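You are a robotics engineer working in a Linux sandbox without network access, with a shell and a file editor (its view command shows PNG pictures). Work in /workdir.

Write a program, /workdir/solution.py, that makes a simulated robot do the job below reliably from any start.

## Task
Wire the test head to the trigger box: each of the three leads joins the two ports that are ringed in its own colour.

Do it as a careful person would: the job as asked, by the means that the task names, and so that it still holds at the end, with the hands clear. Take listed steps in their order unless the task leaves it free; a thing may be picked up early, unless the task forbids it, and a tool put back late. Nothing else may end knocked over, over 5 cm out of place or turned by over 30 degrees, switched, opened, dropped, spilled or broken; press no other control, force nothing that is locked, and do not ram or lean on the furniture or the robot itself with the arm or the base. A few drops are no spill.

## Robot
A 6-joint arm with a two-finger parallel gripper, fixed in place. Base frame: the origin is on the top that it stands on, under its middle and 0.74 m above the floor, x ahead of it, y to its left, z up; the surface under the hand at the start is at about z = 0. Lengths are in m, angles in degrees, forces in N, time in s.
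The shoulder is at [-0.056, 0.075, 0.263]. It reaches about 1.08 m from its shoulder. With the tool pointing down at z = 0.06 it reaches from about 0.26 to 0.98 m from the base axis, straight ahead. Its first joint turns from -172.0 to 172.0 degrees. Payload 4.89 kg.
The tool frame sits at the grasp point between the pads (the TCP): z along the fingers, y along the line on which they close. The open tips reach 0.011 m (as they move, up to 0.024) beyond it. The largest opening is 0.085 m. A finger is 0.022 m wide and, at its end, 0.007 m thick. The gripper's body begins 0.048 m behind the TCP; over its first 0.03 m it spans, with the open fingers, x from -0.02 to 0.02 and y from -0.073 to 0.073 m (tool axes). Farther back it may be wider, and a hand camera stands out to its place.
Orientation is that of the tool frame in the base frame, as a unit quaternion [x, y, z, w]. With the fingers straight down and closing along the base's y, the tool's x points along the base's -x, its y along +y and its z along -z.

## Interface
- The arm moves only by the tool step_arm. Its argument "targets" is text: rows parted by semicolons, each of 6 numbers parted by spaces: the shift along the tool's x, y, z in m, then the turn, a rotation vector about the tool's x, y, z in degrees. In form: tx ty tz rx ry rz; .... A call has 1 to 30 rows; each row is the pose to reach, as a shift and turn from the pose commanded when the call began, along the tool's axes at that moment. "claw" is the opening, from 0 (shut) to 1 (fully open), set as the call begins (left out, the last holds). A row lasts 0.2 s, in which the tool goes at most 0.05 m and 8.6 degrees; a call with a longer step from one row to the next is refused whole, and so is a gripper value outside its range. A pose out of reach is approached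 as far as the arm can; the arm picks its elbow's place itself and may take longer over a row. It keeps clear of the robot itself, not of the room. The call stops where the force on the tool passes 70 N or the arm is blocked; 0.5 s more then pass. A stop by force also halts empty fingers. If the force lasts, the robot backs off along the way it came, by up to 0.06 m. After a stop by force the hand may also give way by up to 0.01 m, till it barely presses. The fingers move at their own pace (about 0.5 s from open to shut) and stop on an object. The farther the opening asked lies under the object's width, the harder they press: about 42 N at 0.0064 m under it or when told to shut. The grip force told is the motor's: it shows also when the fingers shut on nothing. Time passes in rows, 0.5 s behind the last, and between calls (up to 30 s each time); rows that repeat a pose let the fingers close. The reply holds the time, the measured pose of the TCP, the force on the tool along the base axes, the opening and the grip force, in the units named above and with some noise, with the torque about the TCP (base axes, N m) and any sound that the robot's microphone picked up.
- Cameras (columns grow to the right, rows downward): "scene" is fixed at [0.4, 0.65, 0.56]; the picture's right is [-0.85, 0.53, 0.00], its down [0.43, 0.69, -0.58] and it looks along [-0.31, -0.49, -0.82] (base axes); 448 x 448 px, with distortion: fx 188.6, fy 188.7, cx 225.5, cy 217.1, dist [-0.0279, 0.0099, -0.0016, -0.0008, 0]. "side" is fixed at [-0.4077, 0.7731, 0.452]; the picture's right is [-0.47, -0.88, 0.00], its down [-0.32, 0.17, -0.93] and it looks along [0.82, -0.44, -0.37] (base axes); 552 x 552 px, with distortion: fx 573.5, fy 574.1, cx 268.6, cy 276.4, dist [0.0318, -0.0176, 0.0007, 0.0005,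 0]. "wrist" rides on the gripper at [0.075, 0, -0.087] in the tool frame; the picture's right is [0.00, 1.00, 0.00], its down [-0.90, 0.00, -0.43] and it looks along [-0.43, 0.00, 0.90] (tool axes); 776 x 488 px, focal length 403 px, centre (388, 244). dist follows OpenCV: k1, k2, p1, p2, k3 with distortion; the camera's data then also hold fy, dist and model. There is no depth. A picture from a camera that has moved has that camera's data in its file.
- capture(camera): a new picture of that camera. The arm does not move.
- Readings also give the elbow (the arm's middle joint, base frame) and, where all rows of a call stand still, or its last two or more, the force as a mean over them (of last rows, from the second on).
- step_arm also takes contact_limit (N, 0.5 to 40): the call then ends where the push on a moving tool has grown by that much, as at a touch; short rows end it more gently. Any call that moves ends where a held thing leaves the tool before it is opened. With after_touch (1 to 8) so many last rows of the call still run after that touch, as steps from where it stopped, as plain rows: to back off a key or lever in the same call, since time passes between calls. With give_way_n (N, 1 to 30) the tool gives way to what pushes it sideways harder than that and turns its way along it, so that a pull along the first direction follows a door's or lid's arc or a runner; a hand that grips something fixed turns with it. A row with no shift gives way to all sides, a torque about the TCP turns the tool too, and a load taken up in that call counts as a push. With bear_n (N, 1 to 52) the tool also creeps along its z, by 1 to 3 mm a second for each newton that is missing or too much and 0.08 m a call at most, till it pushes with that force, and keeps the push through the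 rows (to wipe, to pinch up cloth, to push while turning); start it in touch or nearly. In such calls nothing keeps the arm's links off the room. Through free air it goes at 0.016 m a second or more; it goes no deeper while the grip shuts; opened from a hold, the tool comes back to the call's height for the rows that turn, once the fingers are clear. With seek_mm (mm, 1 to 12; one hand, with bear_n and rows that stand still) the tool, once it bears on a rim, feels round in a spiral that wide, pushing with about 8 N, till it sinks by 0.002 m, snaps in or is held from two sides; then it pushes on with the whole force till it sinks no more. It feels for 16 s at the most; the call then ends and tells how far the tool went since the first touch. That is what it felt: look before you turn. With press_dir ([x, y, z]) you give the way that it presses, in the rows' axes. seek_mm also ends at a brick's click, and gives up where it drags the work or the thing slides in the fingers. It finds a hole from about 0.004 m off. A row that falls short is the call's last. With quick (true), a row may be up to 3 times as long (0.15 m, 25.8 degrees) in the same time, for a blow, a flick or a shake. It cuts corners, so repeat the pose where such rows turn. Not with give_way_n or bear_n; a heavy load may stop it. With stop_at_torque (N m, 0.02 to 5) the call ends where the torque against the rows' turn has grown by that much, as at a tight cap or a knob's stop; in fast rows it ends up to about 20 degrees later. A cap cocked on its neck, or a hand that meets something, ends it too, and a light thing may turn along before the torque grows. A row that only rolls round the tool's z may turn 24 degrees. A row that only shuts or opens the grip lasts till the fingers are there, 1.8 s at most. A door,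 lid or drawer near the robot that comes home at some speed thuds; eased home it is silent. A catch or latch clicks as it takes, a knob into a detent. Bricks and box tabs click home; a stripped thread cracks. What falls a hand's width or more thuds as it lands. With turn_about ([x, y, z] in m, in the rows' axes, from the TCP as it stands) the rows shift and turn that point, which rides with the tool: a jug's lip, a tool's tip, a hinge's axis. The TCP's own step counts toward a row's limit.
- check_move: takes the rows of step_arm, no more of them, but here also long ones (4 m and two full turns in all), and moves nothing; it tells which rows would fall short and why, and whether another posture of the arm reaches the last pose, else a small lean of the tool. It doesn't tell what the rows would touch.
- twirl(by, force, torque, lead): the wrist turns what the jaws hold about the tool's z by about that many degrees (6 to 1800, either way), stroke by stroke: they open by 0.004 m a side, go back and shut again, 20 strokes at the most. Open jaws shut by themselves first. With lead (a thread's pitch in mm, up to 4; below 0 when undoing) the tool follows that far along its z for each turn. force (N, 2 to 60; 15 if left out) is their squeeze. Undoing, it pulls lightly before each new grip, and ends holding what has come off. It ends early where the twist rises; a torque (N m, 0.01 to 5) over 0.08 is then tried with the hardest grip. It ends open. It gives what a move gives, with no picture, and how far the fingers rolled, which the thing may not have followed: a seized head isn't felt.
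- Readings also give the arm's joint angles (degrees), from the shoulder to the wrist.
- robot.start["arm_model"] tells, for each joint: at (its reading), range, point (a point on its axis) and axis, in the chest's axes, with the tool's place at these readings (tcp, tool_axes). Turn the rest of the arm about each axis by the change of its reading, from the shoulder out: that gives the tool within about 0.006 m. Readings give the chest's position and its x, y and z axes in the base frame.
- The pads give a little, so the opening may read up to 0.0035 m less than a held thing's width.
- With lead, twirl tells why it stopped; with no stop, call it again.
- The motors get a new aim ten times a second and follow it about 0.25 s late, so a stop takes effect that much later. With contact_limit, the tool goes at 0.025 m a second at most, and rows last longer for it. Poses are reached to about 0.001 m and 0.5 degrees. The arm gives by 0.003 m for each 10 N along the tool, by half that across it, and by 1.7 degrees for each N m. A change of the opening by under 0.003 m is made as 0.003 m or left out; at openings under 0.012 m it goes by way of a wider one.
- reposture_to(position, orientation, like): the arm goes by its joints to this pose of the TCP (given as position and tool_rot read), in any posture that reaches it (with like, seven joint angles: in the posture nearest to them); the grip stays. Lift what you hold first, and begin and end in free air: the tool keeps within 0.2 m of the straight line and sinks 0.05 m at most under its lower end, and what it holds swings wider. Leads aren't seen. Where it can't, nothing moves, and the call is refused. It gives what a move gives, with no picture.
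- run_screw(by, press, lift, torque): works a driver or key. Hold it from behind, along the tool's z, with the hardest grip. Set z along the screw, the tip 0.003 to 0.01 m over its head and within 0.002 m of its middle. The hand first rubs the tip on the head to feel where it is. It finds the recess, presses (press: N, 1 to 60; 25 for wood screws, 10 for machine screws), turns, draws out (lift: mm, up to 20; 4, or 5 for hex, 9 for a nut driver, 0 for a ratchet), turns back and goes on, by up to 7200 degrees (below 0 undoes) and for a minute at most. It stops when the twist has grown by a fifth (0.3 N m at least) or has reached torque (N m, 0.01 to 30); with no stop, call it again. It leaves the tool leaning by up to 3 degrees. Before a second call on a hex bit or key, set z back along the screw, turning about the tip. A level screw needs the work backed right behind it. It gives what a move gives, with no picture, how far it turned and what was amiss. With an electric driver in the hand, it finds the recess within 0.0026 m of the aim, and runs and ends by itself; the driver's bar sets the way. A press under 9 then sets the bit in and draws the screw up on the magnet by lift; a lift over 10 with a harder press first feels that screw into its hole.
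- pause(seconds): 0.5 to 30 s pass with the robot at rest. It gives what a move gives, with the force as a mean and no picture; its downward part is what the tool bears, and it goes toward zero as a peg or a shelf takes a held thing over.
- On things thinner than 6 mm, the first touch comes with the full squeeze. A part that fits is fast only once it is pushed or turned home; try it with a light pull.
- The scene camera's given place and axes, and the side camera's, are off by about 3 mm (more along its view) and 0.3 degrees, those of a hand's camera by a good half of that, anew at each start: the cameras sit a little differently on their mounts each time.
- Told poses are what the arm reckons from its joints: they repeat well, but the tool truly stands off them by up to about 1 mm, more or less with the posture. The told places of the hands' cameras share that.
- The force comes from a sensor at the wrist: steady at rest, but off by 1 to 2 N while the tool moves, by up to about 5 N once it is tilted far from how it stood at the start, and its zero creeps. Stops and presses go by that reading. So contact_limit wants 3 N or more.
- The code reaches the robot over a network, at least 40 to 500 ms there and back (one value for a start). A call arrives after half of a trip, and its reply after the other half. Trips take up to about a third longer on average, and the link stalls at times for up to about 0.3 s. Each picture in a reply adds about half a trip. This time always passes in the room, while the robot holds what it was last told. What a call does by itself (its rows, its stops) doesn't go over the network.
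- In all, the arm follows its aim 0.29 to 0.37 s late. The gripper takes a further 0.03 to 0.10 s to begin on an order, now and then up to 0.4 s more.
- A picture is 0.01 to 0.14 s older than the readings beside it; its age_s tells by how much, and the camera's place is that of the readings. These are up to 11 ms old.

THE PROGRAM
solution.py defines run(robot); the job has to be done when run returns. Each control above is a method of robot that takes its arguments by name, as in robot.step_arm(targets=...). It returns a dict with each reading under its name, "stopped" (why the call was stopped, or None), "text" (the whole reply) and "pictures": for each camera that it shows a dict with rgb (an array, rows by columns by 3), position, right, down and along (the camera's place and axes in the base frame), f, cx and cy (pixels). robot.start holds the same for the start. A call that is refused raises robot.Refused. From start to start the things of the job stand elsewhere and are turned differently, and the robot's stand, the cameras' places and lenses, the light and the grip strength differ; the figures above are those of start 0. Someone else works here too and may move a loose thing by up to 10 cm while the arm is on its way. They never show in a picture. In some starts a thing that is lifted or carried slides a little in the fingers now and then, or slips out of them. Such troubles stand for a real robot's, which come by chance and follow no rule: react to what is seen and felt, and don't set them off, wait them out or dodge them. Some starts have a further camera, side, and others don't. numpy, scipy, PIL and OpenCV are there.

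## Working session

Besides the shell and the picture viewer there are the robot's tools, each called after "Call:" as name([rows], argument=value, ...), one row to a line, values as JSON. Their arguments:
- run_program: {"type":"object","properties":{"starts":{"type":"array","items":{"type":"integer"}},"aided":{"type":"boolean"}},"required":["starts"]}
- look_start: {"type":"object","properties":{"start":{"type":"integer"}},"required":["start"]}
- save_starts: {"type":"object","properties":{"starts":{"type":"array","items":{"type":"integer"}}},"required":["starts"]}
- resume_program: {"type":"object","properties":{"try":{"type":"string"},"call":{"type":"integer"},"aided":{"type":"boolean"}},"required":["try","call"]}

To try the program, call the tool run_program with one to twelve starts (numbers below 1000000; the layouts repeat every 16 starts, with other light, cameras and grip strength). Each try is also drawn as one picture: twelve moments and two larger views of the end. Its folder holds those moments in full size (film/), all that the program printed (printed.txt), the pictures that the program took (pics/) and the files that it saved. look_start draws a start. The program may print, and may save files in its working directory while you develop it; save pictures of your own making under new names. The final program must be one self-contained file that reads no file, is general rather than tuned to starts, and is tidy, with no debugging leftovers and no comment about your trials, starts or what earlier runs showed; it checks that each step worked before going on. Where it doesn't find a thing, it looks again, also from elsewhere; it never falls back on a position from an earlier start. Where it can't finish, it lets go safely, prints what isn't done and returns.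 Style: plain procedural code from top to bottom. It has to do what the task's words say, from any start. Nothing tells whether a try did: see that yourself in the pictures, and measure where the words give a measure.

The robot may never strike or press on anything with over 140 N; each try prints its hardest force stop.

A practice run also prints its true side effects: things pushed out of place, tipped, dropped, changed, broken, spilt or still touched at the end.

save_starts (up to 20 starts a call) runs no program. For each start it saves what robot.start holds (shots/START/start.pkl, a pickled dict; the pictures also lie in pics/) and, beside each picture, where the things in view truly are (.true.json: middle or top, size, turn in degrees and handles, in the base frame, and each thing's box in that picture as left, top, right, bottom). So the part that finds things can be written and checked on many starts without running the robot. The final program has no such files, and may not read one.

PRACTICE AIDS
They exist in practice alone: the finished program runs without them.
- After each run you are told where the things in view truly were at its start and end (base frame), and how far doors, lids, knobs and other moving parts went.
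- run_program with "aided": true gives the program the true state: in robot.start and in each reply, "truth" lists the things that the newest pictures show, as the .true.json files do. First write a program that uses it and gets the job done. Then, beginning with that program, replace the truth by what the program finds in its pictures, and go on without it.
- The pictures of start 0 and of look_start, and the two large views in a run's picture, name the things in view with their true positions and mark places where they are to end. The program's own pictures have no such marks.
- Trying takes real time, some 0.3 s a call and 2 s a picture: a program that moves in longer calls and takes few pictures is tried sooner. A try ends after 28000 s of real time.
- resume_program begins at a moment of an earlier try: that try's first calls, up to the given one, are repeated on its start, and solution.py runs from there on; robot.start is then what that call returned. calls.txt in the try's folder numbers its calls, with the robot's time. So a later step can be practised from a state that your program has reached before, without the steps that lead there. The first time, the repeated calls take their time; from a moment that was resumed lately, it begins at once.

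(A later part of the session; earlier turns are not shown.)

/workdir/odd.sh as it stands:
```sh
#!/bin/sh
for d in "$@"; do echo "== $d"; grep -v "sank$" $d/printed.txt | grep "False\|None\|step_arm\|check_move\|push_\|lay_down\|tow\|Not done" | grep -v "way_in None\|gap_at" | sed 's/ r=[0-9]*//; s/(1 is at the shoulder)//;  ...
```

```bash
cd /workdir && ls && wc -l src/*.py && cat build.sh && ./odd.sh runs/021_* 2>&1 | head -120
```

```text
base.py
build.sh
exp_head.py
geo.py
lib.py
lib_old.py
mont.py
odd.sh
pics
res.sh
runs
shots
solution.py
src
start0
t_cal.py
t_chk.py
t_col.py
t_lay.py
t_prof.py
t_start.py
t_z2.py
t_zoom.py
v
   98 src/a_head.py
  297 src/b_see.py
  114 src/c_arm.py
  118 src/d_ports.py
   19 src/dev_cal.py
   14 src/dev_dbg.py
   77 src/dev_log.py
   14 src/dev_ports.py
   23 src/dev_reach.py
   18 src/dev_resume.py
   72 src/e_choose.py
  207 src/f_take.py
  201 src/g_plug.py
 1272 total
#!/bin/sh
cd /workdir
cat src/a_head.py src/b_see.py src/c_arm.py src/d_ports.py src/e_choose.py src/f_take.py src/g_plug.py > lib.py
if [ "$1" = final ]; then cp lib.py solution.py; else cat lib.py src/dev_log.py > solution.py; fi
python -c "import solution"
== runs/021_start34
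#43 t=52     step_arm position: [0.4206, 0.3652, 0.0685] | wrist_force: [0.7, 4.0, -0.4] | opening: 0.016 | stopped in row 15: touch
#68 t=90     step_arm position: [0.4169, 0.585, 0.0687] | wrist_force: [0.6, 2.7, -0.8] | opening: 0.016 | stopped in row 15: touch
#94 t=125     step_arm position: [0.4221, 0.6657, 0.068] | wrist_force: [3.5, 3.3, -0.9] | opening: 0.016 | stopped in row 17: touch
#120 t=161     step_arm position: [0.4144, 0.4736, 0.0708] | wrist_force: [0.9, 0.3, 0.5] | opening: 0.016 | stopped in row 15: touch
#146 t=199     step_arm position: [0.4187, 0.7452, 0.0692] | wrist_force: [0.1, 0.3, 0.5] | opening: 0.016 | stopped in row 15: touch
#172 t=236     step_arm position: [0.4177, 0.4204, 0.0684] | wrist_force: [0.6, 0.9, 0.2] | opening: 0.016 | stopped in row 15: touch
== runs/021_start35
#43 t=66     step_arm position: [0.3721, 0.6656, 0.0681] | wrist_force: [2.0, 0.6, -0.2] | opening: 0.016 | stopped in row 17: touch
#69 t=107     step_arm position: [0.3656, 0.4756, 0.0675] | wrist_force: [0.0, -0.2, 0.0] | opening: 0.016 | stopped in row 15: touch
#95 t=155     step_arm position: [0.3697, 0.7452, 0.073] | wrist_force: [2.6, 0.2, -2.1] | opening: 0.016 | stopped in row 17: touch
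#122 t=198     step_arm position: [0.3703, 0.5855, 0.0691] | wrist_force: [2.0, -0.2, -1.0] | opening: 0.016 | stopped in row 16: touch
#148 t=238     step_arm position: [0.371, 0.4202, 0.0681] | wrist_force: [2.7, -0.1, 0.0] | opening: 0.016 | stopped in row 16: touch
#174 t=279     step_arm position: [0.3666, 0.3656, 0.0681] | wrist_force: [0.0, 0.1, -0.1] | opening: 0.016 | stopped in row 16: touch
== runs/021_start39
#50 t=61     step_arm position: [0.4187, 0.6458, 0.0692] | wrist_force: [-0.5, 0.2, -0.5] | opening: 0.0159 | stopped in row 15: touch
#76 t=103     step_arm position: [0.4175, 0.3202, 0.0722] | wrist_force: [0.1, 0.4, -0.3] | opening: 0.0159 | stopped in row 14: touch
#103 t=147     step_arm position: [0.4209, 0.3754, 0.0734] | wrist_force: [2.8, 0.5, -0.6] | opening: 0.0159 | stopped in row 16: touch
#132 t=183     step_arm position: [0.4176, 0.2653, 0.0688] | wrist_force: [-0.5, 2.6, 0.8] | opening: 0.0159 | stopped in row 16: touch
#160 t=225     step_arm position: [0.4182, 0.4854, 0.0682] | wrist_force: [-0.5, 0.7, -0.3] | opening: 0.0159 | stopped in row 15: touch
#188 t=270     step_arm position: [0.4223, 0.5657, 0.0731] | wrist_force: [1.5, 1.2, -0.9] | opening: 0.0159 | stopped in row 17: touch
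== runs/021_start42
#43 t=54     step_arm position: [0.4209, 0.4749, 0.0686] | wrist_force: [2.7, 1.7, -1.9] | opening: 0.016 | stopped in row 16: touch
#69 t=90     step_arm position: [0.4195, 0.3648, 0.0691] | wrist_force: [-1.8, 1.6, -0.1] | opening: 0.016 | stopped in row 17: touch
#94 t=124     step_arm position: [0.4195, 0.5849, 0.0687] | wrist_force: [3.1, 1.7, -1.5] | opening: 0.016 | stopped in row 16: touch
#95 t=141     step_arm position: [0.4256, 0.5861, 0.0685] | wrist_force: [-7.6, -4.2, 4.6] | opening: 0.016 | went: [0.0031, 0.0014, -0.0005]
#95 t=141 enter_port False off [-3.3  1.2 -0.7] rot [-0.5  2.6 -1.9] F [-7.6, -4.2, 4.6]
#99 t=149 lay_down None
#120 t=177     step_arm position: [0.4205, 0.6652, 0.0668] | wrist_force: [-0.7, -0.1, -0.2] | opening: 0.016 | stopped in row 14: touch
#145 t=218     step_arm position: [0.4206, 0.7447, 0.0691] | wrist_force: [3.0, 1.8, -0.5] | opening: 0.016 | stopped in row 17: touch
#171 t=254     step_arm position: [0.4167, 0.5844, 0.0678] | wrist_force: [-0.1, 2.3, 0.0] | opening: 0.016 | stopped in row 15: touch
#192 t=279     step_arm position: [0.3315, 0.477, 0.0381] | wrist_force: [-1.0, 0.2, 1.7] | opening: 0.0288 | stopped in row 3: touch
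#195 t=284     step_arm position: [0.3535, 0.4889, 0.0385] | wrist_force: [-0.8, 0.0, 1.3] | opening: 0.0288 | stopped in row 3: touch
#198 t=289     step_arm position: [0.3146, 0.467, 0.038] | wrist_force: [-0.1, 0.0, 1.3] | opening: 0.0291 | stopped in row 3: touch
#202 t=296 push_neighbour_off True
#203 t=296 take None
#220 t=316     step_arm position: [0.3591, 0.468, 0.0386] | wrist_force: [-1.6, 0.8, 1.0] | opening: 0.0288 | stopped in row 3: touch
#223 t=320     step_arm position: [0.3443, 0.4555, 0.0382] | wrist_force: [-0.4, 0.9, 1.0] | opening: 0.0288 | stopped in row 3: touch
#227 t=327 push_neighbour_off True
#228 t=327 find_again None
#228 t=327 take None
#244 t=345 find_again None
#244 t=345 take None
#245 t=347 tow None
#259 t=363 take None
#275 t=381 find_again None
#275 t=381 take None
#291 t=400 find_again None
#291 t=400 take None
#292 t=401 tow None
#307 t=418 find_again None
#307 t=418 take None
#322 t=435 find_again None
#322 t=435 take None
Not done: the yellow lead is not home in the right unit.
== runs/021_start43
#44 t=51     step_arm position: [0.371, 0.4154, 0.0689] | wrist_force: [-0.3, 0.6, -0.5] | opening: 0.016 | stopped in row 15: touch
#69 t=88     step_arm position: [0.3712, 0.7953, 0.0685] | wrist_force: [2.8, 0.5, -0.9] | opening: 0.016 | stopped in row 17: touch
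#96 t=123     step_arm position: [0.3724, 0.4702, 0.0683] | wrist_force: [3.4, 0.7, -1.2] | opening: 0.016 | stopped in row 16: touch
#123 t=159     step_arm position: [0.3709, 0.5255, 0.0686] | wrist_force: [3.0, -0.1, -1.8] | opening: 0.016 | stopped in row 17: touch
#149 t=192     step_arm position: [0.3706, 0.6352, 0.0692] | wrist_force: [3.3, 1.2, -3.2] | opening: 0.016 | stopped in row 17: touch
#177 t=229     step_arm position: [0.3716, 0.7156, 0.0742] | wrist_force: [2.2, -0.1, -2.3] | opening: 0.016 | stopped in row 18: touch
== runs/021_start46
#44 t=52     step_arm position: [0.8149, -0.4198, 0.0695] | wrist_force: [2.4, 0.7, 0.2] | opening: 0.016 | stopped in row 17: touch
#58 t=68     check_move would fall short: row 3 (row 3: joint 3 at its end ; short by 0.019 m and 1.0 degrees
#73 t=89     step_arm position: [0.8929, -0.4122, 0.0699] | wrist_force: [0.1, 1.2, -0.7] | opening: 0.016 | stopped in row 14: touch
#100 t=126     step_arm position: [0.5148, -0.4195, 0.069] | wrist_force: [2.7, 0.5, 0.4] | opening: 0.016 | stopped in row 16: touch
#128 t=171     step_arm position: [0.7344, -0.4164, 0.0737] | wrist_force: [1.4, 0.4, -1.9] | opening: 0.016 | stopped in row 15: touch
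#156 t=212     step_arm position: [0.6238, -0.4151, 0.074] | wrist_force: [0.6, 0.7, -0.5] | opening: 0.016 | stopped in row 14: touch
#181 t=243     step_arm position: [0.5695, -0.4161, 0.069] | wrist_force: [2.4, -0.1, -0.1] | opening: 0.016 | stopped in row 15: touch
== runs/021_start56
#43 t=51     step_arm position: [0.3701, -0.4207, 0.068] | wrist_force: [-1.1, -3.5, -1.2] | opening: 0.0161 | stopped in row 16: touch
#70 t=88     step_arm position: [0.425, -0.4193, 0.0689] | wrist_force: [0.0, -3.2, -1.1] | opening: 0.0161 | stopped in row 16: touch
#96 t=122     step_arm position: [0.3149, -0.4174, 0.068] | wrist_force: [-1.4, 1.7, -2.9] | opening: 0.0161 | stopped in row 17: touch
#123 t=156     step_arm position: [0.5366, -0.4148, 0.0702] | wrist_force: [-0.4, 1.9, 0.0] | opening: 0.0161 | stopped in row 15: touch
#151 t=195     step_arm position: [0.6151, -0.4198, 0.0728] | wrist_force: [-1.8, 0.6, -0.1] | opening: 0.0161 | stopped in row 16: touch
#178 t=230     step_arm position: [0.6962, -0.4091, 0.0737] | wrist_force: [0.2, 2.4, -1.4] | opening: 0.0161 | stopped in row 15: touch
== runs/021_start57
#34 t=34     check_move would fall short: row 2 (row 2: the arm would meet the robot's body; short by 0.006 m and 0.0 degrees; another posture of the arm reaches the last pose)
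#35 t=34     check_move would fall short: row 1, 2 (row 1: the arm would meet the robot's body; short by 0.007 m and 1.0 degrees; another posture of the arm reaches the last pose)
#36 t=34     check_move would fall short: row 1, 2, 3 (row 1: the arm would meet the robot's body; short by 0.041 m and 10.0 degrees; another posture of the arm reaches the last pose)
#37 t=34     check_move would fall short: row 1, 2, 3 (row 1: the arm would meet the robot's body; short by 0.07 m and 19.0 degrees; another posture of the arm reaches the last pose)
#51 t=53     step_arm position: [0.3766, 0.3151, 0.0742] | wrist_force: [1.8, 0.0, -1.4] | opening: 0.0159 | stopped in row 17: touch
#76 t=84     step_arm position: [0.369, 0.5355, 0.0686] | wrist_force: [3.1, -0.7, -2.9] | opening: 0.0159 | stopped in row 17: touch
#102 t=116     step_arm position: [0.3684, 0.6153, 0.0706] | wrist_force: [0.2, -0.1, -2.9] | opening: 0.0159 | stopped in row 16: touch
#128 t=152     step_arm position: [0.371, 0.3699, 0.0681] | wrist_force: [3.3, -0.2, -1.6] | opening: 0.0159 | stopped in row 15: touch
#155 t=187     step_arm position: [0.3669, 0.6947, 0.0681] | wrist_force: [-0.3, 0.0, 0.5] | opening: 0.0159 | stopped in row 15: touch
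#172 t=213 press_home False off [-1.8  0.2 -5.1] rot [-0.1 -5.1  0.1] F [-1.6, -1.0, -0.9] -2.2/0 -1.0/16 -0.2/20 0.3/24 1.1/29 0.9/0 2.3/-0 2.6/19 2.8/24 3.0/30 2.7/-1 -0.3/1 -0.2/20 -0.2/25 0.1/33 0.0/2
#194 t=236 push_from_behind None
#218 t=265     step_arm position: [0.3676, 0.4253, 0.0698] | wrist_force: [0.4, -0.1, 0.5] | opening: 0.0159 | stopped in row 14: touch
== runs/021_start63
#44 t=56     step_arm position: [0.42, 0.6944, 0.0688] | wrist_force: [3.9, -0.3, -1.4] | opening: 0.016 | stopped in row 16: touch
#71 t=95     step_arm position: [0.4167, 0.4238, 0.0741] | wrist_force: [0.6, 0.8, -0.3] | opening: 0.016 | stopped in row 16: touch
#96 t=130     step_arm position: [0.4193, 0.3692, 0.0685] | wrist_force: [3.8, -0.9, -0.8] | opening: 0.016 | stopped in row 16: touch
#122 t=166     step_arm position: [0.4173, 0.3144, 0.07] | wrist_force: [0.1, 1.8, -3.2] | opening: 0.016 | stopped in row 17: touch
#148 t=202     step_arm position: [0.4169, 0.5338, 0.0716] | wrist_force: [0.3, 2.0, -0.6] | opening: 0.016 | stopped in row 15: touch
#177 t=244     step_arm position: [0.4213, 0.6145, 0.0723] | wrist_force: [2.6, 0.2, -0.9] | opening: 0.016 | stopped in row 17: touch
== runs/021_start76
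#44 t=56     step_arm position: [0.8148, -0.4221, 0.068] | wrist_force: [1.4, -1.6, -0.3] | opening: 0.0159 | stopped in row 17: touch
#58 t=72     check_move would fall short: row 3 (row 3: joint 3 at its end ; short by 0.018 m and 2.0 degrees
#73 t=95     step_arm position: [0.8947, -0.4168, 0.0703] | wrist_force: [1.9, -3.6, -1.7] | opening: 0.0159 | stopped in row 17: touch
#100 t=132     step_arm position: [0.6234, -0.4156, 0.0665] | wrist_force: [0.4, 1.5, -0.4] | opening: 0.0159 | stopped in row 15: touch
#127 t=172     step_arm position: [0.5694, -0.4141, 0.0704] | wrist_force: [0.7, -3.1, -1.0] | opening: 0.0159 | stopped in row 16: touch
#153 t=206     step_arm position: [0.515, -0.4229, 0.0682] | wrist_force: [0.0, -1.9, -0.7] | opening: 0.0159 | stopped in row 17: touch
#179 t=240     step_arm position: [0.7347, -0.4196, 0.0747] | wrist_force: [1.0, -2.3, -0.3] | opening: 0.0159 | stopped in row 17: touch
```

```bash
cd /workdir && cat src/a_head.py src/c_arm.py
```

```text
"""Wire the test head to the trigger box.

The hand camera finds the six ringed ports and the six plugs. Each plug is taken by
its sides, measured in the fingers, pressed into its port and checked there.
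Lengths are in m, angles in degrees, forces in N.
"""
import itertools
from types import SimpleNamespace

import cv2
import numpy as np
from numpy.lib.stride_tricks import sliding_window_view
from scipy.optimize import least_squares
from scipy.spatial.transform import Rotation

COLOURS = ('red', 'green', 'yellow')
UNITS = ('left unit', 'right unit')
UP = np.array([0.0, 0.0, 1.0])

# A plug: a rounded body with a metal nose ahead and a cone behind, where the cord leaves.
BODY_LENGTH, BODY_WIDTH, BODY_HEIGHT = 0.030, 0.016, 0.015
BODY_ROUNDING = {'red': 0.004, 'green': 0.002, 'yellow': 0.002}
NOSE_LENGTH = 0.012
CONE_LENGTH, CONE_RADII = 0.011, (0.005, 0.003)
CORD_RADIUS = 0.0025

# A port: the middle line of its ring, and the ring's width.
RING_RADIUS, RING_WIDTH = 0.01485, 0.0045
CASE_ABOVE_PORT = 0.038         # how far the housings rise above their ports, with a margin

# The hand.
FULL_OPENING = 0.085
WORK_OPENING = 0.029            # straddles a plug and keeps clear of its neighbours
TIP_REACH = 0.0245              # of the nearly shut fingers, beyond the TCP
PAD_HALF_WIDTH = 0.011
TRAVEL_HEIGHT = 0.13            # of the TCP: the fingertips pass over housings and leads
SEARCH_HEIGHT = 0.33            # the same, where it isn't known yet what stands on the bench
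ROOMY_RADIUS = 0.52             # this far from the base axis, the arm is clear of its own body

# How far behind the body's middle the pads close, and how far they open beforehand.
BY_BODY = SimpleNamespace(setback=0.005, opening=WORK_OPENING)
BY_CONE = SimpleNamespace(setback=0.028, opening=WORK_OPENING)
BY_CORD = SimpleNamespace(setback=0.04, opening=0.017)

# Heights of the fingertips over a plug's underside.
DEEP_GRIP = 0.0015
SHALLOW_GRIP = 0.006            # passes over a cord that lies beside the plug
HOVER = 0.017

# Plugging in.
SEAT = 0.0148                   # a seated plug's middle stands this far before its ring
LOOSE_GAP = 0.0085              # a plug that stands farther out isn't in the port
HEARD_HOME_GAP = 0.003          # the most that a plug may seem to stand out after its snap
SEEN_HOME_GAP = 0.0015          # the same, where no snap was heard
STANDOFF = 0.04                 # from its seat, where a held plug is looked at
TOUCH_FORCE = 6
SEEK_FORCE = 10
PRESS_FORCE = 25
PRESS_STEPS = (0.007,) + (0.0025,) * 5      # the arm gives, so the push grows with each step
PRESS_TILTS = (1, -4, 6)        # nose up; a plug that is askew jams short of its seat
TRIES_PER_PORT = 8


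# ---------------------------------------------------------------- geometry

def unit(vectors):
    return vectors / np.maximum(np.linalg.norm(vectors, axis=-1, keepdims=True), 1e-12)


def direction(yaw):
    return np.array([np.cos(np.radians(yaw)), np.sin(np.radians(yaw)), 0.0])


def yaw_of(vector):
    return np.degrees(np.arctan2(vector[1], vector[0]))


def wrap(angle):
    return (angle + 180.0) % 360.0 - 180.0


def on_bench(point):
    """Where the middle of a plug would be that lay on the bench under this point."""
    return np.array([point[0], point[1], BODY_HEIGHT / 2])


def level_axes(yaw, pitch=0.0):
    """Axes with x along the yaw, raised by the pitch, y to the left and z upward."""
    level, tilt = direction(yaw), np.radians(pitch)
    return np.array([level * np.cos(tilt) + UP * np.sin(tilt), direction(yaw + 90),
                     UP * np.cos(tilt) - level * np.sin(tilt)]).T


def hand_axes(yaw, lean=0.0):
    """Tool axes: fingers down, camera looking along the yaw, wrist leaning back by lean."""
    return level_axes(yaw, lean) @ np.diag([-1.0, 1.0, -1.0])


# ---------------------------------------------------------------- moving the arm

def take_reading(arm, reply):
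    arm.reply = reply
    arm.position = np.array(reply['position'], float)
    arm.axes = Rotation.from_quat(reply['tool_rot']).as_matrix()
    arm.heard += reply.get('heard', '')


def start_arm(robot):
    """The arm's state: its last reading, the pose last commanded, the camera's place on it."""
    arm = SimpleNamespace(robot=robot, camera_error=np.zeros(3), heard='')
    take_reading(arm, robot.start)
    arm.aim, arm.aim_axes = arm.position, arm.axes
    arm.camera = (np.array(robot.start['pictures']['wrist']['position']) - arm.position) @ arm.axes
    return arm


def row_to(arm, position, axes):
    turn = Rotation.from_matrix(arm.aim_axes.T @ axes).as_rotvec(degrees=True)
    return np.r_[(position - arm.aim) @ arm.aim_axes, turn]


def as_text(rows):
    return '; '.join(' '.join(f'{value:.5f}' for value in row) for row in rows)


def can_reach(arm, *poses):
    rows = [row_to(arm, *pose) for pose in poses]
    return 'fall short' not in arm.robot.check_move(targets=as_text(rows))['text']


def run_rows(arm, rows, **options):
    """Run the rows, and keep track of the commanded pose. False if they were cut short."""
    take_reading(arm, arm.robot.step_arm(targets=as_text(rows), **options))
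    if arm.reply['stopped'] or 'out of reach' in arm.reply['text']:
        arm.aim, arm.aim_axes = arm.position, arm.axes
        return False
    arm.aim = arm.aim + arm.aim_axes @ rows[-1][:3]
    arm.aim_axes = arm.aim_axes @ Rotation.from_rotvec(rows[-1][3:], degrees=True).as_matrix()
    return True


def send(arm, rows, **options):
    """Run rows through free air. If the arm ends up elsewhere, reckon on from where it is."""
    finished = run_rows(arm, rows, **options)
    miss = row_to(arm, arm.position, arm.axes)
    if np.linalg.norm(miss[:3]) > 0.003 or np.linalg.norm(miss[3:]) > 2:
        arm.aim, arm.aim_axes = arm.position, arm.axes
        return False
    return finished


def move(arm, position, axes=None, speed=0.2, **options):
    """Go straight to a pose and come to rest there. False if something stopped the arm."""
    axes = arm.aim_axes if axes is None else axes
    while True:
        row = row_to(arm, position, axes)
        count = int(max(np.linalg.norm(row[:3]) / (0.2 * speed), np.linalg.norm(row[3:]) / 7)) + 1
        rows = [row * (i + 1) / count for i in range(min(count, 29))]
        if not send(arm, rows + rows[-1:], **options):
            return False
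        if count <= 29:
            return True


def feel_way_to(arm, position, axes=None):
    """Go slowly, and stop at a touch."""
    return move(arm, position, axes, speed=0.025, contact_limit=TOUCH_FORCE)


def set_opening(arm, opening):
    send(arm, [np.zeros(6)] * 2, claw=opening / FULL_OPENING)
    return arm.reply['opening']


def rise(arm, height=TRAVEL_HEIGHT):
    """Draw the hand back along its fingers, up to that height."""
    if arm.aim[2] > height - 0.005:
        return True
    back = -arm.aim_axes[:, 2]
    return (move(arm, arm.aim + back * (height - arm.aim[2]) / back[2], speed=0.1)
            or move(arm, arm.aim + UP * (height - arm.aim[2]), speed=0.1))


def travel(arm, position, axes, **options):
    """Go to a pose above the things on the bench, if need be by a detour round the robot's body."""
    rise(arm)
    if not can_reach(arm, (position, axes)):
        detour = (arm.aim + position) / 2
        detour[:2] *= max(1, ROOMY_RADIUS / np.linalg.norm(detour[:2]))
        move(arm, detour)
    return move(arm, position, axes, **options)


def look(arm):
    view = make_view(arm.robot.capture(camera='wrist')['pictures']['wrist'])
    view.eye = view.eye + arm.axes @ arm.camera_error
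    return view


def look_at(arm, target, yaw, height, slant, lean=0.0, opening=FULL_OPENING):
    """Look at a place from that high above it, the line of sight slanting along the yaw."""
    axes = hand_axes(yaw, lean)
    eye = target + height * (UP - np.tan(np.radians(slant)) * direction(yaw))
    travel(arm, eye - axes @ arm.camera, axes, claw=opening / FULL_OPENING)
    return look(arm)


def overview(arm, place, facing, lean=12):
    """A view of the ports around that place, and of the bench before them."""
    return look_at(arm, place, facing, height=0.34, slant=40, lean=lean)
```

```bash
cd /workdir && cat src/e_choose.py src/f_take.py
```

```text
# ---------------------------------------------------------------- choosing the next plug

def before(port, points):
    """How far points lie before a port, to its left and above it."""
    local = (points - port.middle) @ level_axes(port.facing)
    return -local[..., 0], local[..., 1], local[..., 2]


def survey(arm, ports):
    """The plugs that are still loose, looked for from several places if need be."""
    wanted = [port.colour for port in ports if not port.filled]
    middle, facing = np.mean([port.middle for port in ports], axis=0), ports[0].facing
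    found = {colour: [] for colour in wanted}
    for shift, turn, lean in ((0, 0, 10), (-0.1, 0, -10), (0.15, 0, -10), (0, 30, 5), (0, -30, 5)):
        missing = [colour for colour in found if len(found[colour]) < wanted.count(colour)]
        if missing:
            view = overview(arm, middle + shift * direction(facing + 90), facing + turn, lean)
            for plug in spot_plugs(view, middle, facing, (-0.42, -0.02), (-0.45, 0.45), missing):
                found[plug.colour] = distinct(found[plug.colour] + [plug])
    return [plug for colour in found for plug in found[colour][:2]]


def pair_up(plugs, ports):
    """(plug, port) for each loose plug: a lead's left end goes to its left port."""
    pairs = []
    for colour in COLOURS:
        ends = [plug for plug in plugs if plug.colour == colour]
        free = [port for port in ports if port.colour == colour and not port.filled]
        options = [list(zip(*orders)) for orders in itertools.product(
            itertools.permutations(ends), itertools.permutations(free))]
        pairs += min(options, key=lambda option: sum(
            before(port, plug.middle)[1] ** 2 for plug, port in option))
    return [(plug, port) for plug, port in pairs if port.tries < TRIES_PER_PORT]


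def hindrance(plug, port, other):
    """How much this plug and its cord, once in the port, would be in the way of taking another."""
    out = -direction(port.facing)
    bend = port.middle + 0.1 * out
    tail = plug.middle - 0.15 * direction(plug.yaw)
    tail = tail + out * max(0, 0.22 - before(port, tail)[0])
    cord = np.r_[np.linspace(port.middle, bend, 20), np.linspace(bend, tail, 30)]
    gap = np.linalg.norm((cord - other.middle)[:, :2], axis=1).min()
    ahead, aside, _ = before(port, other.middle)
    covered = np.clip((0.035 - gap) / 0.02, 0, 1) * (2 if ahead > 0.11 else 1)
    cramped = np.clip((0.09 - ahead) / 0.03, 0, 1) * np.clip((0.07 - abs(aside)) / 0.03, 0, 1)
    return covered + 2 * cramped


def shoving(plug, port, plugs):
    """How badly a short, stiff lead would shove its loose end into other plugs as this end moves."""
    left = direction(port.facing + 90)
    cost = 0.0
    for end, other in itertools.permutations([p for p in plugs if p is not plug], 2):
        if end.colour == plug.colour:
            share = np.clip((0.3 - np.linalg.norm(end.middle - plug.middle)) / 0.12, 0, 0.7)
            way = np.linspace(0, -share * before(port, plug.middle)[1], 12)[:, None] * left
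            gaps = np.linalg.norm((end.middle + way - other.middle) * [1, 1, 0], axis=1)
            cost += 2 * np.clip((min(gaps[0], 0.05) - gaps.min()) / 0.02, 0, 1)
    return cost


def choose(pairs):
    """The first pair of the order in which the leads hinder each other least."""
    plugs = [plug for plug, _ in pairs]
    first = [shoving(plug, port, plugs) + 3 * max(port.tries - 1, 0) for plug, port in pairs]
    later = np.array([[hindrance(plug, port, other) for other in plugs] for plug, port in pairs])
    best = min(itertools.permutations(range(len(pairs))), key=lambda order: first[order[0]] + sum(
        later[pair] for pair in itertools.combinations(order, 2)))
    return pairs[best[0]]


# ---------------------------------------------------------------- taking a plug

def hand_shape():
    """Points that fill the hand at its working opening, in the tool's axes."""
    heights = np.arange(0, 0.15, 0.005)
    levels = (0, 0.02, 0.05, 0.085, 0.11)
    thick = np.interp(heights, levels, (0.011, 0.014, 0.02, 0.02, 0.04))
    wide = np.interp(heights, levels, (0.023, 0.029, 0.047, 0.068, 0.068))
    return np.array([(x * t, y * w, TIP_REACH - h) for h, t, w in zip(heights, thick, wide)
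                     for x in (-1, 0, 1) for y in np.linspace(-1, 1, 15)])


HAND_SHAPE = hand_shape()


def clearance(position, axes, ports):
    """How far the hand at this pose stays off the housings and the plugs that stand in them."""
    points = position + HAND_SHAPE @ axes.T
    gaps = []
    for port in ports:
        ahead, aside, above = before(port, points)
        gaps.append(np.maximum(ahead, above - CASE_ABOVE_PORT))
        if port.filled:
            gaps.append(np.maximum(ahead - BODY_LENGTH - CONE_LENGTH,
                                   np.hypot(aside, above) - BODY_WIDTH / 2))
    return np.min(gaps)


def grasp_pose(plug, grip, tip_height):
    """The pose with the pads on both sides of the plug, their lowest corner at that height on it."""
    axes = hand_axes(plug.yaw, grip.lean)
    pads = plug.middle - grip.setback * direction(plug.yaw) + 0.002 * UP
    lift = PAD_HALF_WIDTH * np.sin(np.radians(abs(grip.lean)))
    tips = plug.middle[2] - BODY_HEIGHT / 2 + tip_height + lift
    return pads + axes[:, 2] * ((tips - pads[2]) / axes[2, 2] - TIP_REACH), axes


def drawn_back(position, axes, height):
    """That pose, moved along the fingers to that height."""
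    return position + axes[:, 2] * (height - position[2]) / axes[2, 2], axes


def seat_of(port):
    return port.middle - SEAT * direction(port.facing)


def pose_before(port, grip, distance):
    """The pose that holds the plug level, that far before its seat in the port."""
    axes = hand_axes(port.facing, grip.lean)
    return seat_of(port) - distance * direction(port.facing) - axes @ grip.offset, axes


def plan_grip(arm, plug, manner, port, ports):
    """A grip that leaves the hand room at the plug and reaches the port; None if there is none.

    lean: of the hand against the plug; offset: the plug's middle in the tool's axes.
    """
    grips = []
    for lean in (0, 10, 20, 30, -10, -20, -30):
        grip = SimpleNamespace(colour=plug.colour, lean=lean, depth=DEEP_GRIP, **vars(manner))
        position, axes = grasp_pose(plug, grip, grip.depth)
        grip.offset = (plug.middle - position) @ axes
        grip.room = min(clearance(position, axes, ports), 0.006)
        grips.append(grip)
    for grip in sorted(grips, key=lambda g: -g.room):
        grasp = grasp_pose(plug, grip, grip.depth)
        pressing = pose_before(port, grip, -0.015)
        if grip.room > -0.003 and can_reach(arm, drawn_back(*grasp, TRAVEL_HEIGHT), grasp, pressing):
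            return grip
    return None


def find_again(view, plug):
    """The plug as this view shows it, at or near where it was; None if it isn't there."""
    fitted = fit_plug(view, plug, (0.005, 0.005, 0.0001, 10, 0.2))
    if plug_match(view, fitted) > 0.75:
        return fitted
    near = spot_plugs(view, plug.middle, plug.yaw, (-0.04, 0.04), (-0.04, 0.04), [plug.colour])
    return near[0] if near else fitted if plug_match(view, fitted) > 0.6 else None


def way_in(view, plug, grip, ports):
    """None if no cord lies where the fingers go. Else the shift to the nearest free spot."""
    grid = patch_of(plug.middle + 0.005 * UP, plug.yaw, (-0.055, 0.07), (-0.07, 0.07), 0.001)
    along, across, _ = np.moveaxis((grid - plug.middle) @ level_axes(plug.yaw), 2, 0)
    itself = (abs(across) < 0.0115) & (along < 0.032)
    clutter = sample(view, view.others[plug.colour], grid) > 0.4
    clutter |= (sample(view, view.cover[plug.colour], grid) > 0.4) & ~itself
    along = along + grip.setback
    if not clutter[(abs(along) < 0.015) & (abs(across) < grip.opening / 2 + 0.011)].any():
        return None
    taken = cv2.dilate(clutter.astype(np.uint8), np.ones((23, 29)))
    cost = np.hypot(1.5 * along, across) + 0.5 * np.maximum(-along, 0) + taken
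    hover, axes = grasp_pose(plug, grip, HOVER)
    room = min(clearance(hover, axes, ports), 0.004)
    for cell in np.argsort(cost, axis=None)[:6000:10]:
        shift = level_axes(plug.yaw) @ [along.flat[cell], across.flat[cell], 0]
        if clearance(hover + shift, axes, ports) > room - 0.001:
            return shift
    return np.zeros(3)


def come_down_to(arm, position, axes, opening):
    """Bring the hand to a pose along its fingers, the last part slowly."""
    return (travel(arm, *drawn_back(position, axes, TRAVEL_HEIGHT), claw=opening / FULL_OPENING)
            and move(arm, *drawn_back(position, axes, position[2] + 0.025), speed=0.1)
            and feel_way_to(arm, position))


def hover_over(arm, view, plug, grip, ports):
    """Bring the open fingers just over the plug, and settle how deep they are to take it.

    If a cord is in the way they come down shut beside it, move over the plug and open,
    which pushes the cord aside.
    """
    hover, axes = grasp_pose(plug, grip, HOVER)
    shift = way_in(view, plug, grip, ports)
    grip.depth = SHALLOW_GRIP if shift is not None and grip.setback < BODY_LENGTH / 2 else DEEP_GRIP
    if shift is None:
        come_down_to(arm, hover, axes, grip.opening)
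    elif come_down_to(arm, hover + shift, axes, 0.0):
        if np.linalg.norm(shift) > 0.002:
            feel_way_to(arm, hover)
        set_opening(arm, grip.opening)
    return np.linalg.norm(arm.position - hover) < 0.006


def lower_fingers(arm, plug, grip, shift=0.0):
    """Go down beside the plug, or that far ahead of it. False if the fingers land on something."""
    position, axes = grasp_pose(plug, grip, grip.depth)
    position = position + shift * direction(plug.yaw)
    if np.linalg.norm(row_to(arm, position, axes)[:3] @ arm.aim_axes.T * [1, 1, 0]) > 0.003:
        feel_way_to(arm, np.r_[position[:2], arm.aim[2]], axes)
    feel_way_to(arm, position, axes)
    return arm.position[2] < grasp_pose(plug, grip, SHALLOW_GRIP + 0.002)[0][2]


def push_neighbour_off(arm, plug, grip, ports):
    """Go down ahead of the plug or behind it and slide along it, to part it from its neighbour."""
    grip.depth = SHALLOW_GRIP
    position, axes = grasp_pose(plug, grip, grip.depth)
    for shift in (0.025, -0.02, 0.046, -0.04):
        if clearance(position + shift * direction(plug.yaw), axes, ports) > 0.002:
            move(arm, np.r_[arm.aim[:2], grasp_pose(plug, grip, HOVER)[0][2]], speed=0.05)
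            if lower_fingers(arm, plug, grip, shift):
                return feel_way_to(arm, position)
    return False


def get_beside(arm, plug, grip, ports):
    """From just over the plug, get the pads on both sides of it. Gives the plug as last seen."""
    for first in (True, False):
        seen = find_again(look(arm), plug)
        if not seen or np.linalg.norm(seen.middle - plug.middle) > 0.015:
            return None
        if abs(wrap(seen.yaw - plug.yaw)) > 20:
            return None
        plug = seen
        if lower_fingers(arm, plug, grip):
            return plug
        if not (first and push_neighbour_off(arm, plug, grip, ports)):
            return None


def take(arm, plug, manner, port, ports):
    """Shut the fingers on a plug that lies on the bench. Gives the grip, or None."""
    view = look_at(arm, plug.middle, plug.yaw, height=0.21, slant=10, opening=WORK_OPENING)
    plug = find_again(view, plug)
    grip = plug and plan_grip(arm, plug, manner, port, ports)
    if not (grip and hover_over(arm, view, plug, grip, ports)):
        return None
    plug = get_beside(arm, plug, grip, ports)
    if not plug:
        return None
    set_opening(arm, 0.0)
    grip.offset = (plug.middle - arm.position) @ arm.axes * [1, 0, 1]
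    return grip


def holds_plug(arm):
    return BODY_WIDTH - 0.004 < arm.reply['opening'] < BODY_WIDTH + 0.002


def held_plug(arm, grip):
    """The plug where it should be in the fingers."""
    nose = arm.axes @ hand_axes(0, grip.lean)[0]
    return make_plug(grip.colour, arm.position + arm.axes @ grip.offset,
                     yaw_of(nose), np.degrees(np.arcsin(nose[2])))


def check_grip(arm, grip, port):
    """Look at the held plug and note any slide in the fingers. False if it must be taken anew."""
    if not holds_plug(arm):
        return False
    view, expected = look(arm), held_plug(arm, grip)
    hide_ring(view, port)
    seen = fit_plug(view, expected, (0.006, 0.001, 0.003, 0.5, 6))
    slide = (seen.middle - expected.middle) @ arm.axes * [1, 0, 1]
    distance, tilt = np.linalg.norm(slide), seen.pitch - expected.pitch
    if plug_match(view, seen) < 0.75 or distance > 0.008 or abs(tilt) > 15:
        return False
    # Only what exceeds the doubt of the measurement counts.
    grip.offset = grip.offset + unit(slide) * max(distance - 0.002, 0)
    grip.lean -= np.sign(tilt) * max(abs(tilt) - 3, 0)
    return True
```

```bash
cd /workdir && cat src/g_plug.py src/dev_log.py
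```

```text
# ---------------------------------------------------------------- plugging in

def drawn_off(arm, grip, port):
    """Where the hand has the held plug off the bench, and clear of the ports and their plugs."""
    middle = held_plug(arm, grip).middle
    back = max(0.065 - before(port, middle)[0], 0) * direction(port.facing)
    return arm.aim - back + max(0.018 - middle[2], 0) * UP


def carry(arm, grip, port, ports):
    """Lift the plug and bring it before its port, over any plugs and cords that stand between."""
    aside = before(port, held_plug(arm, grip).middle)[1]
    lanes = [before(port, other.middle)[1] for other in ports if other.filled]
    crossing = any(min(aside, 0) - 0.025 < lane < max(aside, 0) + 0.025 for lane in lanes)
    goal, axes = pose_before(port, grip, STANDOFF)
    over = goal + 0.03 * UP * crossing
    return (feel_way_to(arm, drawn_off(arm, grip, port))
            and move(arm, np.r_[arm.aim[:2], over[2]], speed=0.08)
            and move(arm, over, axes, speed=0.1)
            and (not crossing or feel_way_to(arm, goal)))


def short_of_seat(arm, grip, port):
    """How far the held plug has still to go, if it hasn't slid in the fingers."""
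    return before(port, held_plug(arm, grip).middle)[0] - SEAT


def has_room(port, grip, tilt=0.0):
    """Whether the hand, tilted by that much, stays off the housing with the plug in its seat."""
    axes = hand_axes(port.facing, grip.lean + tilt)
    return clearance(seat_of(port) - axes @ grip.offset, axes, [port]) > -0.004


def enter_port(arm, grip, port):
    """Put the held plug's nose into the port, feeling for it if it meets the rim."""
    move(arm, *pose_before(port, grip, -0.003), speed=0.012, contact_limit=TOUCH_FORCE)
    if LOOSE_GAP < short_of_seat(arm, grip, port) < NOSE_LENGTH + 0.006:
        way = [float(value) for value in direction(port.facing) @ arm.aim_axes]
        send(arm, [np.zeros(6)] * 2, bear_n=SEEK_FORCE, seek_mm=5, press_dir=way)
        if not arm.reply['stopped']:
            return False
    return holds_plug(arm) and short_of_seat(arm, grip, port) < LOOSE_GAP


def nudge(arm, position, axes):
    """Command a pose close by, which the arm needn't reach if it bears on something."""
    row = row_to(arm, position, axes)
    run_rows(arm, [row / 2, row, row])


def press_home(arm, grip, port):
    """Press on the held plug, harder step by step; tilt it if it jams. True once it snaps in."""
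    ahead = direction(port.facing)
    nose = held_plug(arm, grip).middle + (BODY_LENGTH + NOSE_LENGTH) / 2 * ahead

    def is_over():
        return 'snap' in arm.heard or short_of_seat(arm, grip, port) < -0.006

    for tilt in PRESS_TILTS:
        if is_over() or not has_room(port, grip, tilt):
            continue
        axes = hand_axes(port.facing, grip.lean + tilt)
        nudge(arm, nose + axes @ arm.axes.T @ (arm.position - nose), axes)
        for step in PRESS_STEPS:
            nudge(arm, arm.aim + step * ahead, axes)
            if is_over() or -ahead @ arm.reply['wrist_force'] > PRESS_FORCE:
                break
        strain = (arm.aim - arm.position) @ ahead
        nudge(arm, arm.aim - strain * ahead, axes)
    return 'snap' in arm.heard


def gap_at(view, port):
    """How far the plug in a port stands short of its seat; None if the port has no plug."""
    hide_ring(view, port)
    guess = make_plug(port.colour, seat_of(port) - 0.002 * direction(port.facing), port.facing)
    seen = fit_plug(view, guess, (0.008, 0.001, 0.0002, 2, 0.5))
    gap = before(port, seen.middle)[0] - SEAT
    return gap if plug_match(view, seen) > 0.7 and gap < LOOSE_GAP else None


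def free_spot(port, ports, others):
    """A place on the bench near the port, away from other plugs and the cords of those plugged in."""
    spots = patch_of(on_bench(port.middle), port.facing, (-0.15, -0.075), (-0.06, 0.061), 0.01)
    spots = spots.reshape(-1, 3)
    room = [np.full(len(spots), 0.05)]
    room += [np.linalg.norm(spots - other.middle, axis=1) - 0.015 for other in others]
    room += [abs(before(other, spots)[1]) for other in ports if other.filled]
    return spots[np.argmax(np.min(room, axis=0) - 0.1 * np.linalg.norm(spots - port.middle, axis=1))]


def lay_down(arm, grip, port, spot):
    """Put what the fingers hold, if anything, on the bench with its nose toward the port."""
    if arm.reply['opening'] > CORD_RADIUS:
        move(arm, drawn_off(arm, grip, port), speed=0.025)
        axes = hand_axes(port.facing, grip.lean)
        goal = spot - axes @ grip.offset
        height = max(arm.aim[2], goal[2] + 0.025)
        move(arm, np.r_[arm.aim[:2], height], speed=0.05)
        move(arm, np.r_[goal[:2], height], axes, speed=0.08)
        feel_way_to(arm, goal + 0.001 * UP)


def tow(arm, plug, port, ports, spot):
    """Pull a plug that the fingers can't get at to a free spot, by its cord."""
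    grip = take(arm, plug, BY_CORD, port, ports)
    if grip:
        lay_down(arm, grip, port, spot)
    set_opening(arm, WORK_OPENING)


def plug_in(arm, plug, port, ports, spot):
    """One try at bringing a plug from the bench home in its port. False if it couldn't be taken.

    A plug that is held badly, or that doesn't go in, is laid on the spot for the next try.
    """
    grip = take(arm, plug, BY_BODY, port, ports)
    taken, in_port = bool(grip) and holds_plug(arm), False
    arm.heard = ''
    if (taken and has_room(port, grip) and carry(arm, grip, port, ports)
            and check_grip(arm, grip, port) and has_room(port, grip) and enter_port(arm, grip, port)):
        port.filled = press_home(arm, grip, port)
        in_port = port.filled or gap_at(look(arm), port) is not None
    if taken and not in_port:
        lay_down(arm, grip, port, spot)
    set_opening(arm, WORK_OPENING)
    if in_port and not port.filled:
        check_unit(arm, ports, port.side)
    return taken


def push_from_behind(arm, port, gap, ports):
    """Take a plug that stands loose in its port by the cone, and press on its shoulders."""
    plug = make_plug(port.colour, seat_of(port) - gap * direction(port.facing), port.facing)
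    grip = plan_grip(arm, plug, BY_CONE, port, ports)
    if grip and come_down_to(arm, *grasp_pose(plug, grip, grip.depth), grip.opening):
        set_opening(arm, 0.0)
        arm.heard = ''
        port.filled = press_home(arm, grip, port)
        set_opening(arm, WORK_OPENING)


def check_unit(arm, ports, side):
    """Look down on one unit, push home the plugs that stand loose, and note which are home."""
    row = [port for port in ports if port.side == side]
    middle = np.mean([seat_of(port) for port in row], axis=0)
    for pushes_left in (2, 1, 0):
        view = look_at(arm, middle, row[0].facing, height=0.17, slant=15)
        loose = []
        for port in row:
            gap = gap_at(view, port)
            port.filled = gap is not None and gap < (HEARD_HOME_GAP if port.filled else SEEN_HOME_GAP)
            if gap is not None and not port.filled:
                loose.append((port, gap))
        if not loose or not pushes_left:
            return
        for port, gap in loose:
            push_from_behind(arm, port, gap, ports)


def wire_up(arm, ports):
    """Plug in until a look at the ports shows all six plugs home, or no try is left."""
    just_checked = False
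    while True:
        plugs = survey(arm, ports)
        pairs = pair_up(plugs, ports)
        as_expected = len(plugs) == sum(not port.filled for port in ports)
        if pairs and (as_expected or just_checked):
            plug, port = choose(pairs)
            spot = free_spot(port, ports, [other for other in plugs if other is not plug])
            port.tries += 1
            if port.misses == 2:
                tow(arm, plug, port, ports, spot)
                port.misses = 0
            else:
                port.misses = 0 if plug_in(arm, plug, port, ports, spot) else port.misses + 1
            just_checked = False
        elif just_checked:
            return
        else:
            check_unit(arm, ports, 0)
            check_unit(arm, ports, 1)
            just_checked = True


def run(robot):
    arm = start_arm(robot)
    ports = None
    try:
        ports = find_ports(arm)
        if ports:
            wire_up(arm, ports)
    except robot.Refused as refusal:
        print(f'Stopped, since a move was refused: {refusal}')
        set_opening(arm, WORK_OPENING)
    rise(arm, 0.2)
    if not ports:
        print('Not done: the six ports were not found, and no lead is plugged in.')
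    for port in ports or []:
        if not port.filled:
            print(f'Not done: the {port.colour} lead is not home in the {UNITS[port.side]}.')


# ======================= development logging (not part of the final program)
import time as _time
np.set_printoptions(precision=1, suppress=True, linewidth=200)
_S = SimpleNamespace(truth=[], n=0, t=0, t0=_time.time(), pic=0, trace=[], open=None)
_run = run

def _true(p):
    c = [t for t in _S.truth if t['name'] == p.colour + ' plug']
    if not c: return ''
    t = min(c, key=lambda t: np.linalg.norm(t['centre'] - p.middle))
    ty = t['yaw'] + 90
    tm = np.array(t['centre']) + direction(ty) * (0.001 if p.colour == 'red' else -0.0005)
    return f" | err {(p.middle - tm) @ level_axes(ty) * 1000} yaw {wrap(p.yaw - ty):.1f} tilt {t.get('tilt')}"

def _show(x):
    if isinstance(x, SimpleNamespace) and hasattr(x, 'pitch'):
        return f'<{x.colour} {x.middle * 1000} {x.yaw:.0f}{_true(x)}>'
    if isinstance(x, SimpleNamespace) and hasattr(x, 'side'): return f'[{x.colour}{x.side}]'
    if isinstance(x, SimpleNamespace) and hasattr(x, 'offset'):
        return f'grip(lean {x.lean} offset {x.offset * 1000} depth {x.depth})'
    if isinstance(x, (list, tuple)): return ' '.join(_show(y) for y in x)
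    if isinstance(x, np.ndarray): return str(x * 1000)
    return str(x)

def _log(*a): print(f'#{_S.n} t={_S.t:.0f} r={_time.time() - _S.t0:.0f}', *a)

def _wrap(name, after=None):
    f = globals()[name]
    def g(*a, **k):
        r = f(*a, **k)
        _log(name, after(r, *a) if after else _show(r))
        return r
    globals()[name] = g

for _n in ('choose', 'find_again', 'way_in', 'take', 'push_neighbour_off', 'carry', 'lay_down', 'check_grip', 'push_from_behind', 'tow'): _wrap(_n)
_wrap('survey', lambda r, *a: ' '.join(f'{p.colour[0]}{p.middle[:2] * 1000}{p.yaw:.0f},{p.match:.2f}' for p in r))
_wrap('find_ports', lambda r, arm: f'{arm.camera_error * 1000} ' + ' '.join(f'{p.middle * 1000}' for p in r or []))
def _off(r, arm, grip, port):
    rot = Rotation.from_matrix(arm.axes @ hand_axes(port.facing, grip.lean).T).as_rotvec(degrees=True) @ level_axes(port.facing)
    return f"{r} off {(held_plug(arm, grip).middle - seat_of(port)) @ level_axes(port.facing) * 1000} rot {rot} F {arm.reply['wrist_force']}"
_wrap('enter_port', _off)
_ph = press_home
def press_home(arm, grip, port):
    _S.trace = []
    r = _ph(arm, grip, port)
    ahead = direction(port.facing)
    _log('press_home', _off(r, arm, grip, port), ' '.join(f"{(np.array(q['position']) - arm.position) @ ahead * 1000:.1f}/{-ahead @ q['wrist_force']:.0f}{q.get('heard', '')[:1]}" for q in _S.trace if 'position' in q))
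    return r
_wrap('gap_at', lambda r, view, port: f'{port.colour}{port.side} {None if r is None else round(r * 1000, 1)}')
_fit = fit_plug
def fit_plug(view, plug, doubts):
    seen = _fit(view, plug, doubts)
    if doubts[0] == 0.006:
        _log('in hand', (seen.middle - plug.middle) @ level_axes(plug.yaw) * 1000, f'pitch {seen.pitch - plug.pitch:.1f} match {plug_match(view, seen):.2f} pic {_S.pic}', 'open', _S.open, 'expected', _true(plug))
    return seen

def run(robot):
    class Spy:
        start = robot.start
        Refused = robot.Refused
        def __getattr__(self, name):
            def call(**k):
                r = getattr(robot, name)(**k)
                _S.n += 1
                _S.trace.append({k: v for k, v in r.items() if k != 'pictures'})
                _S.t = r.get('t', _S.t)
                if 'opening' in r: _S.open = (r['opening'], r['finger_force'])
                if name == 'capture': _S.pic += 1; _S.truth = r.get('truth') or []
                if name != 'capture' and (r.get('stopped') or r.get('heard', 'snap') != 'snap' or 'short' in r['text'] or 'bear_n' in k):
                    skip = ('t:', 'tool_rot', 'joint', 'elbow', 'chest', 'moment', 'mean force', 'finger_force')
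                    _log('   ', name, ' | '.join(l for l in r['text'].split('\n') if not l.startswith(skip)).split('; the commanded')[0].replace('the force on the tool changed by as much as was asked', 'touch').replace('the tool went since the first touch', 'went').replace('it sank and bears again, or is held from two sides', 'sank')[:330])
                return r
            return call
    _run(Spy())
    _log('end')
```

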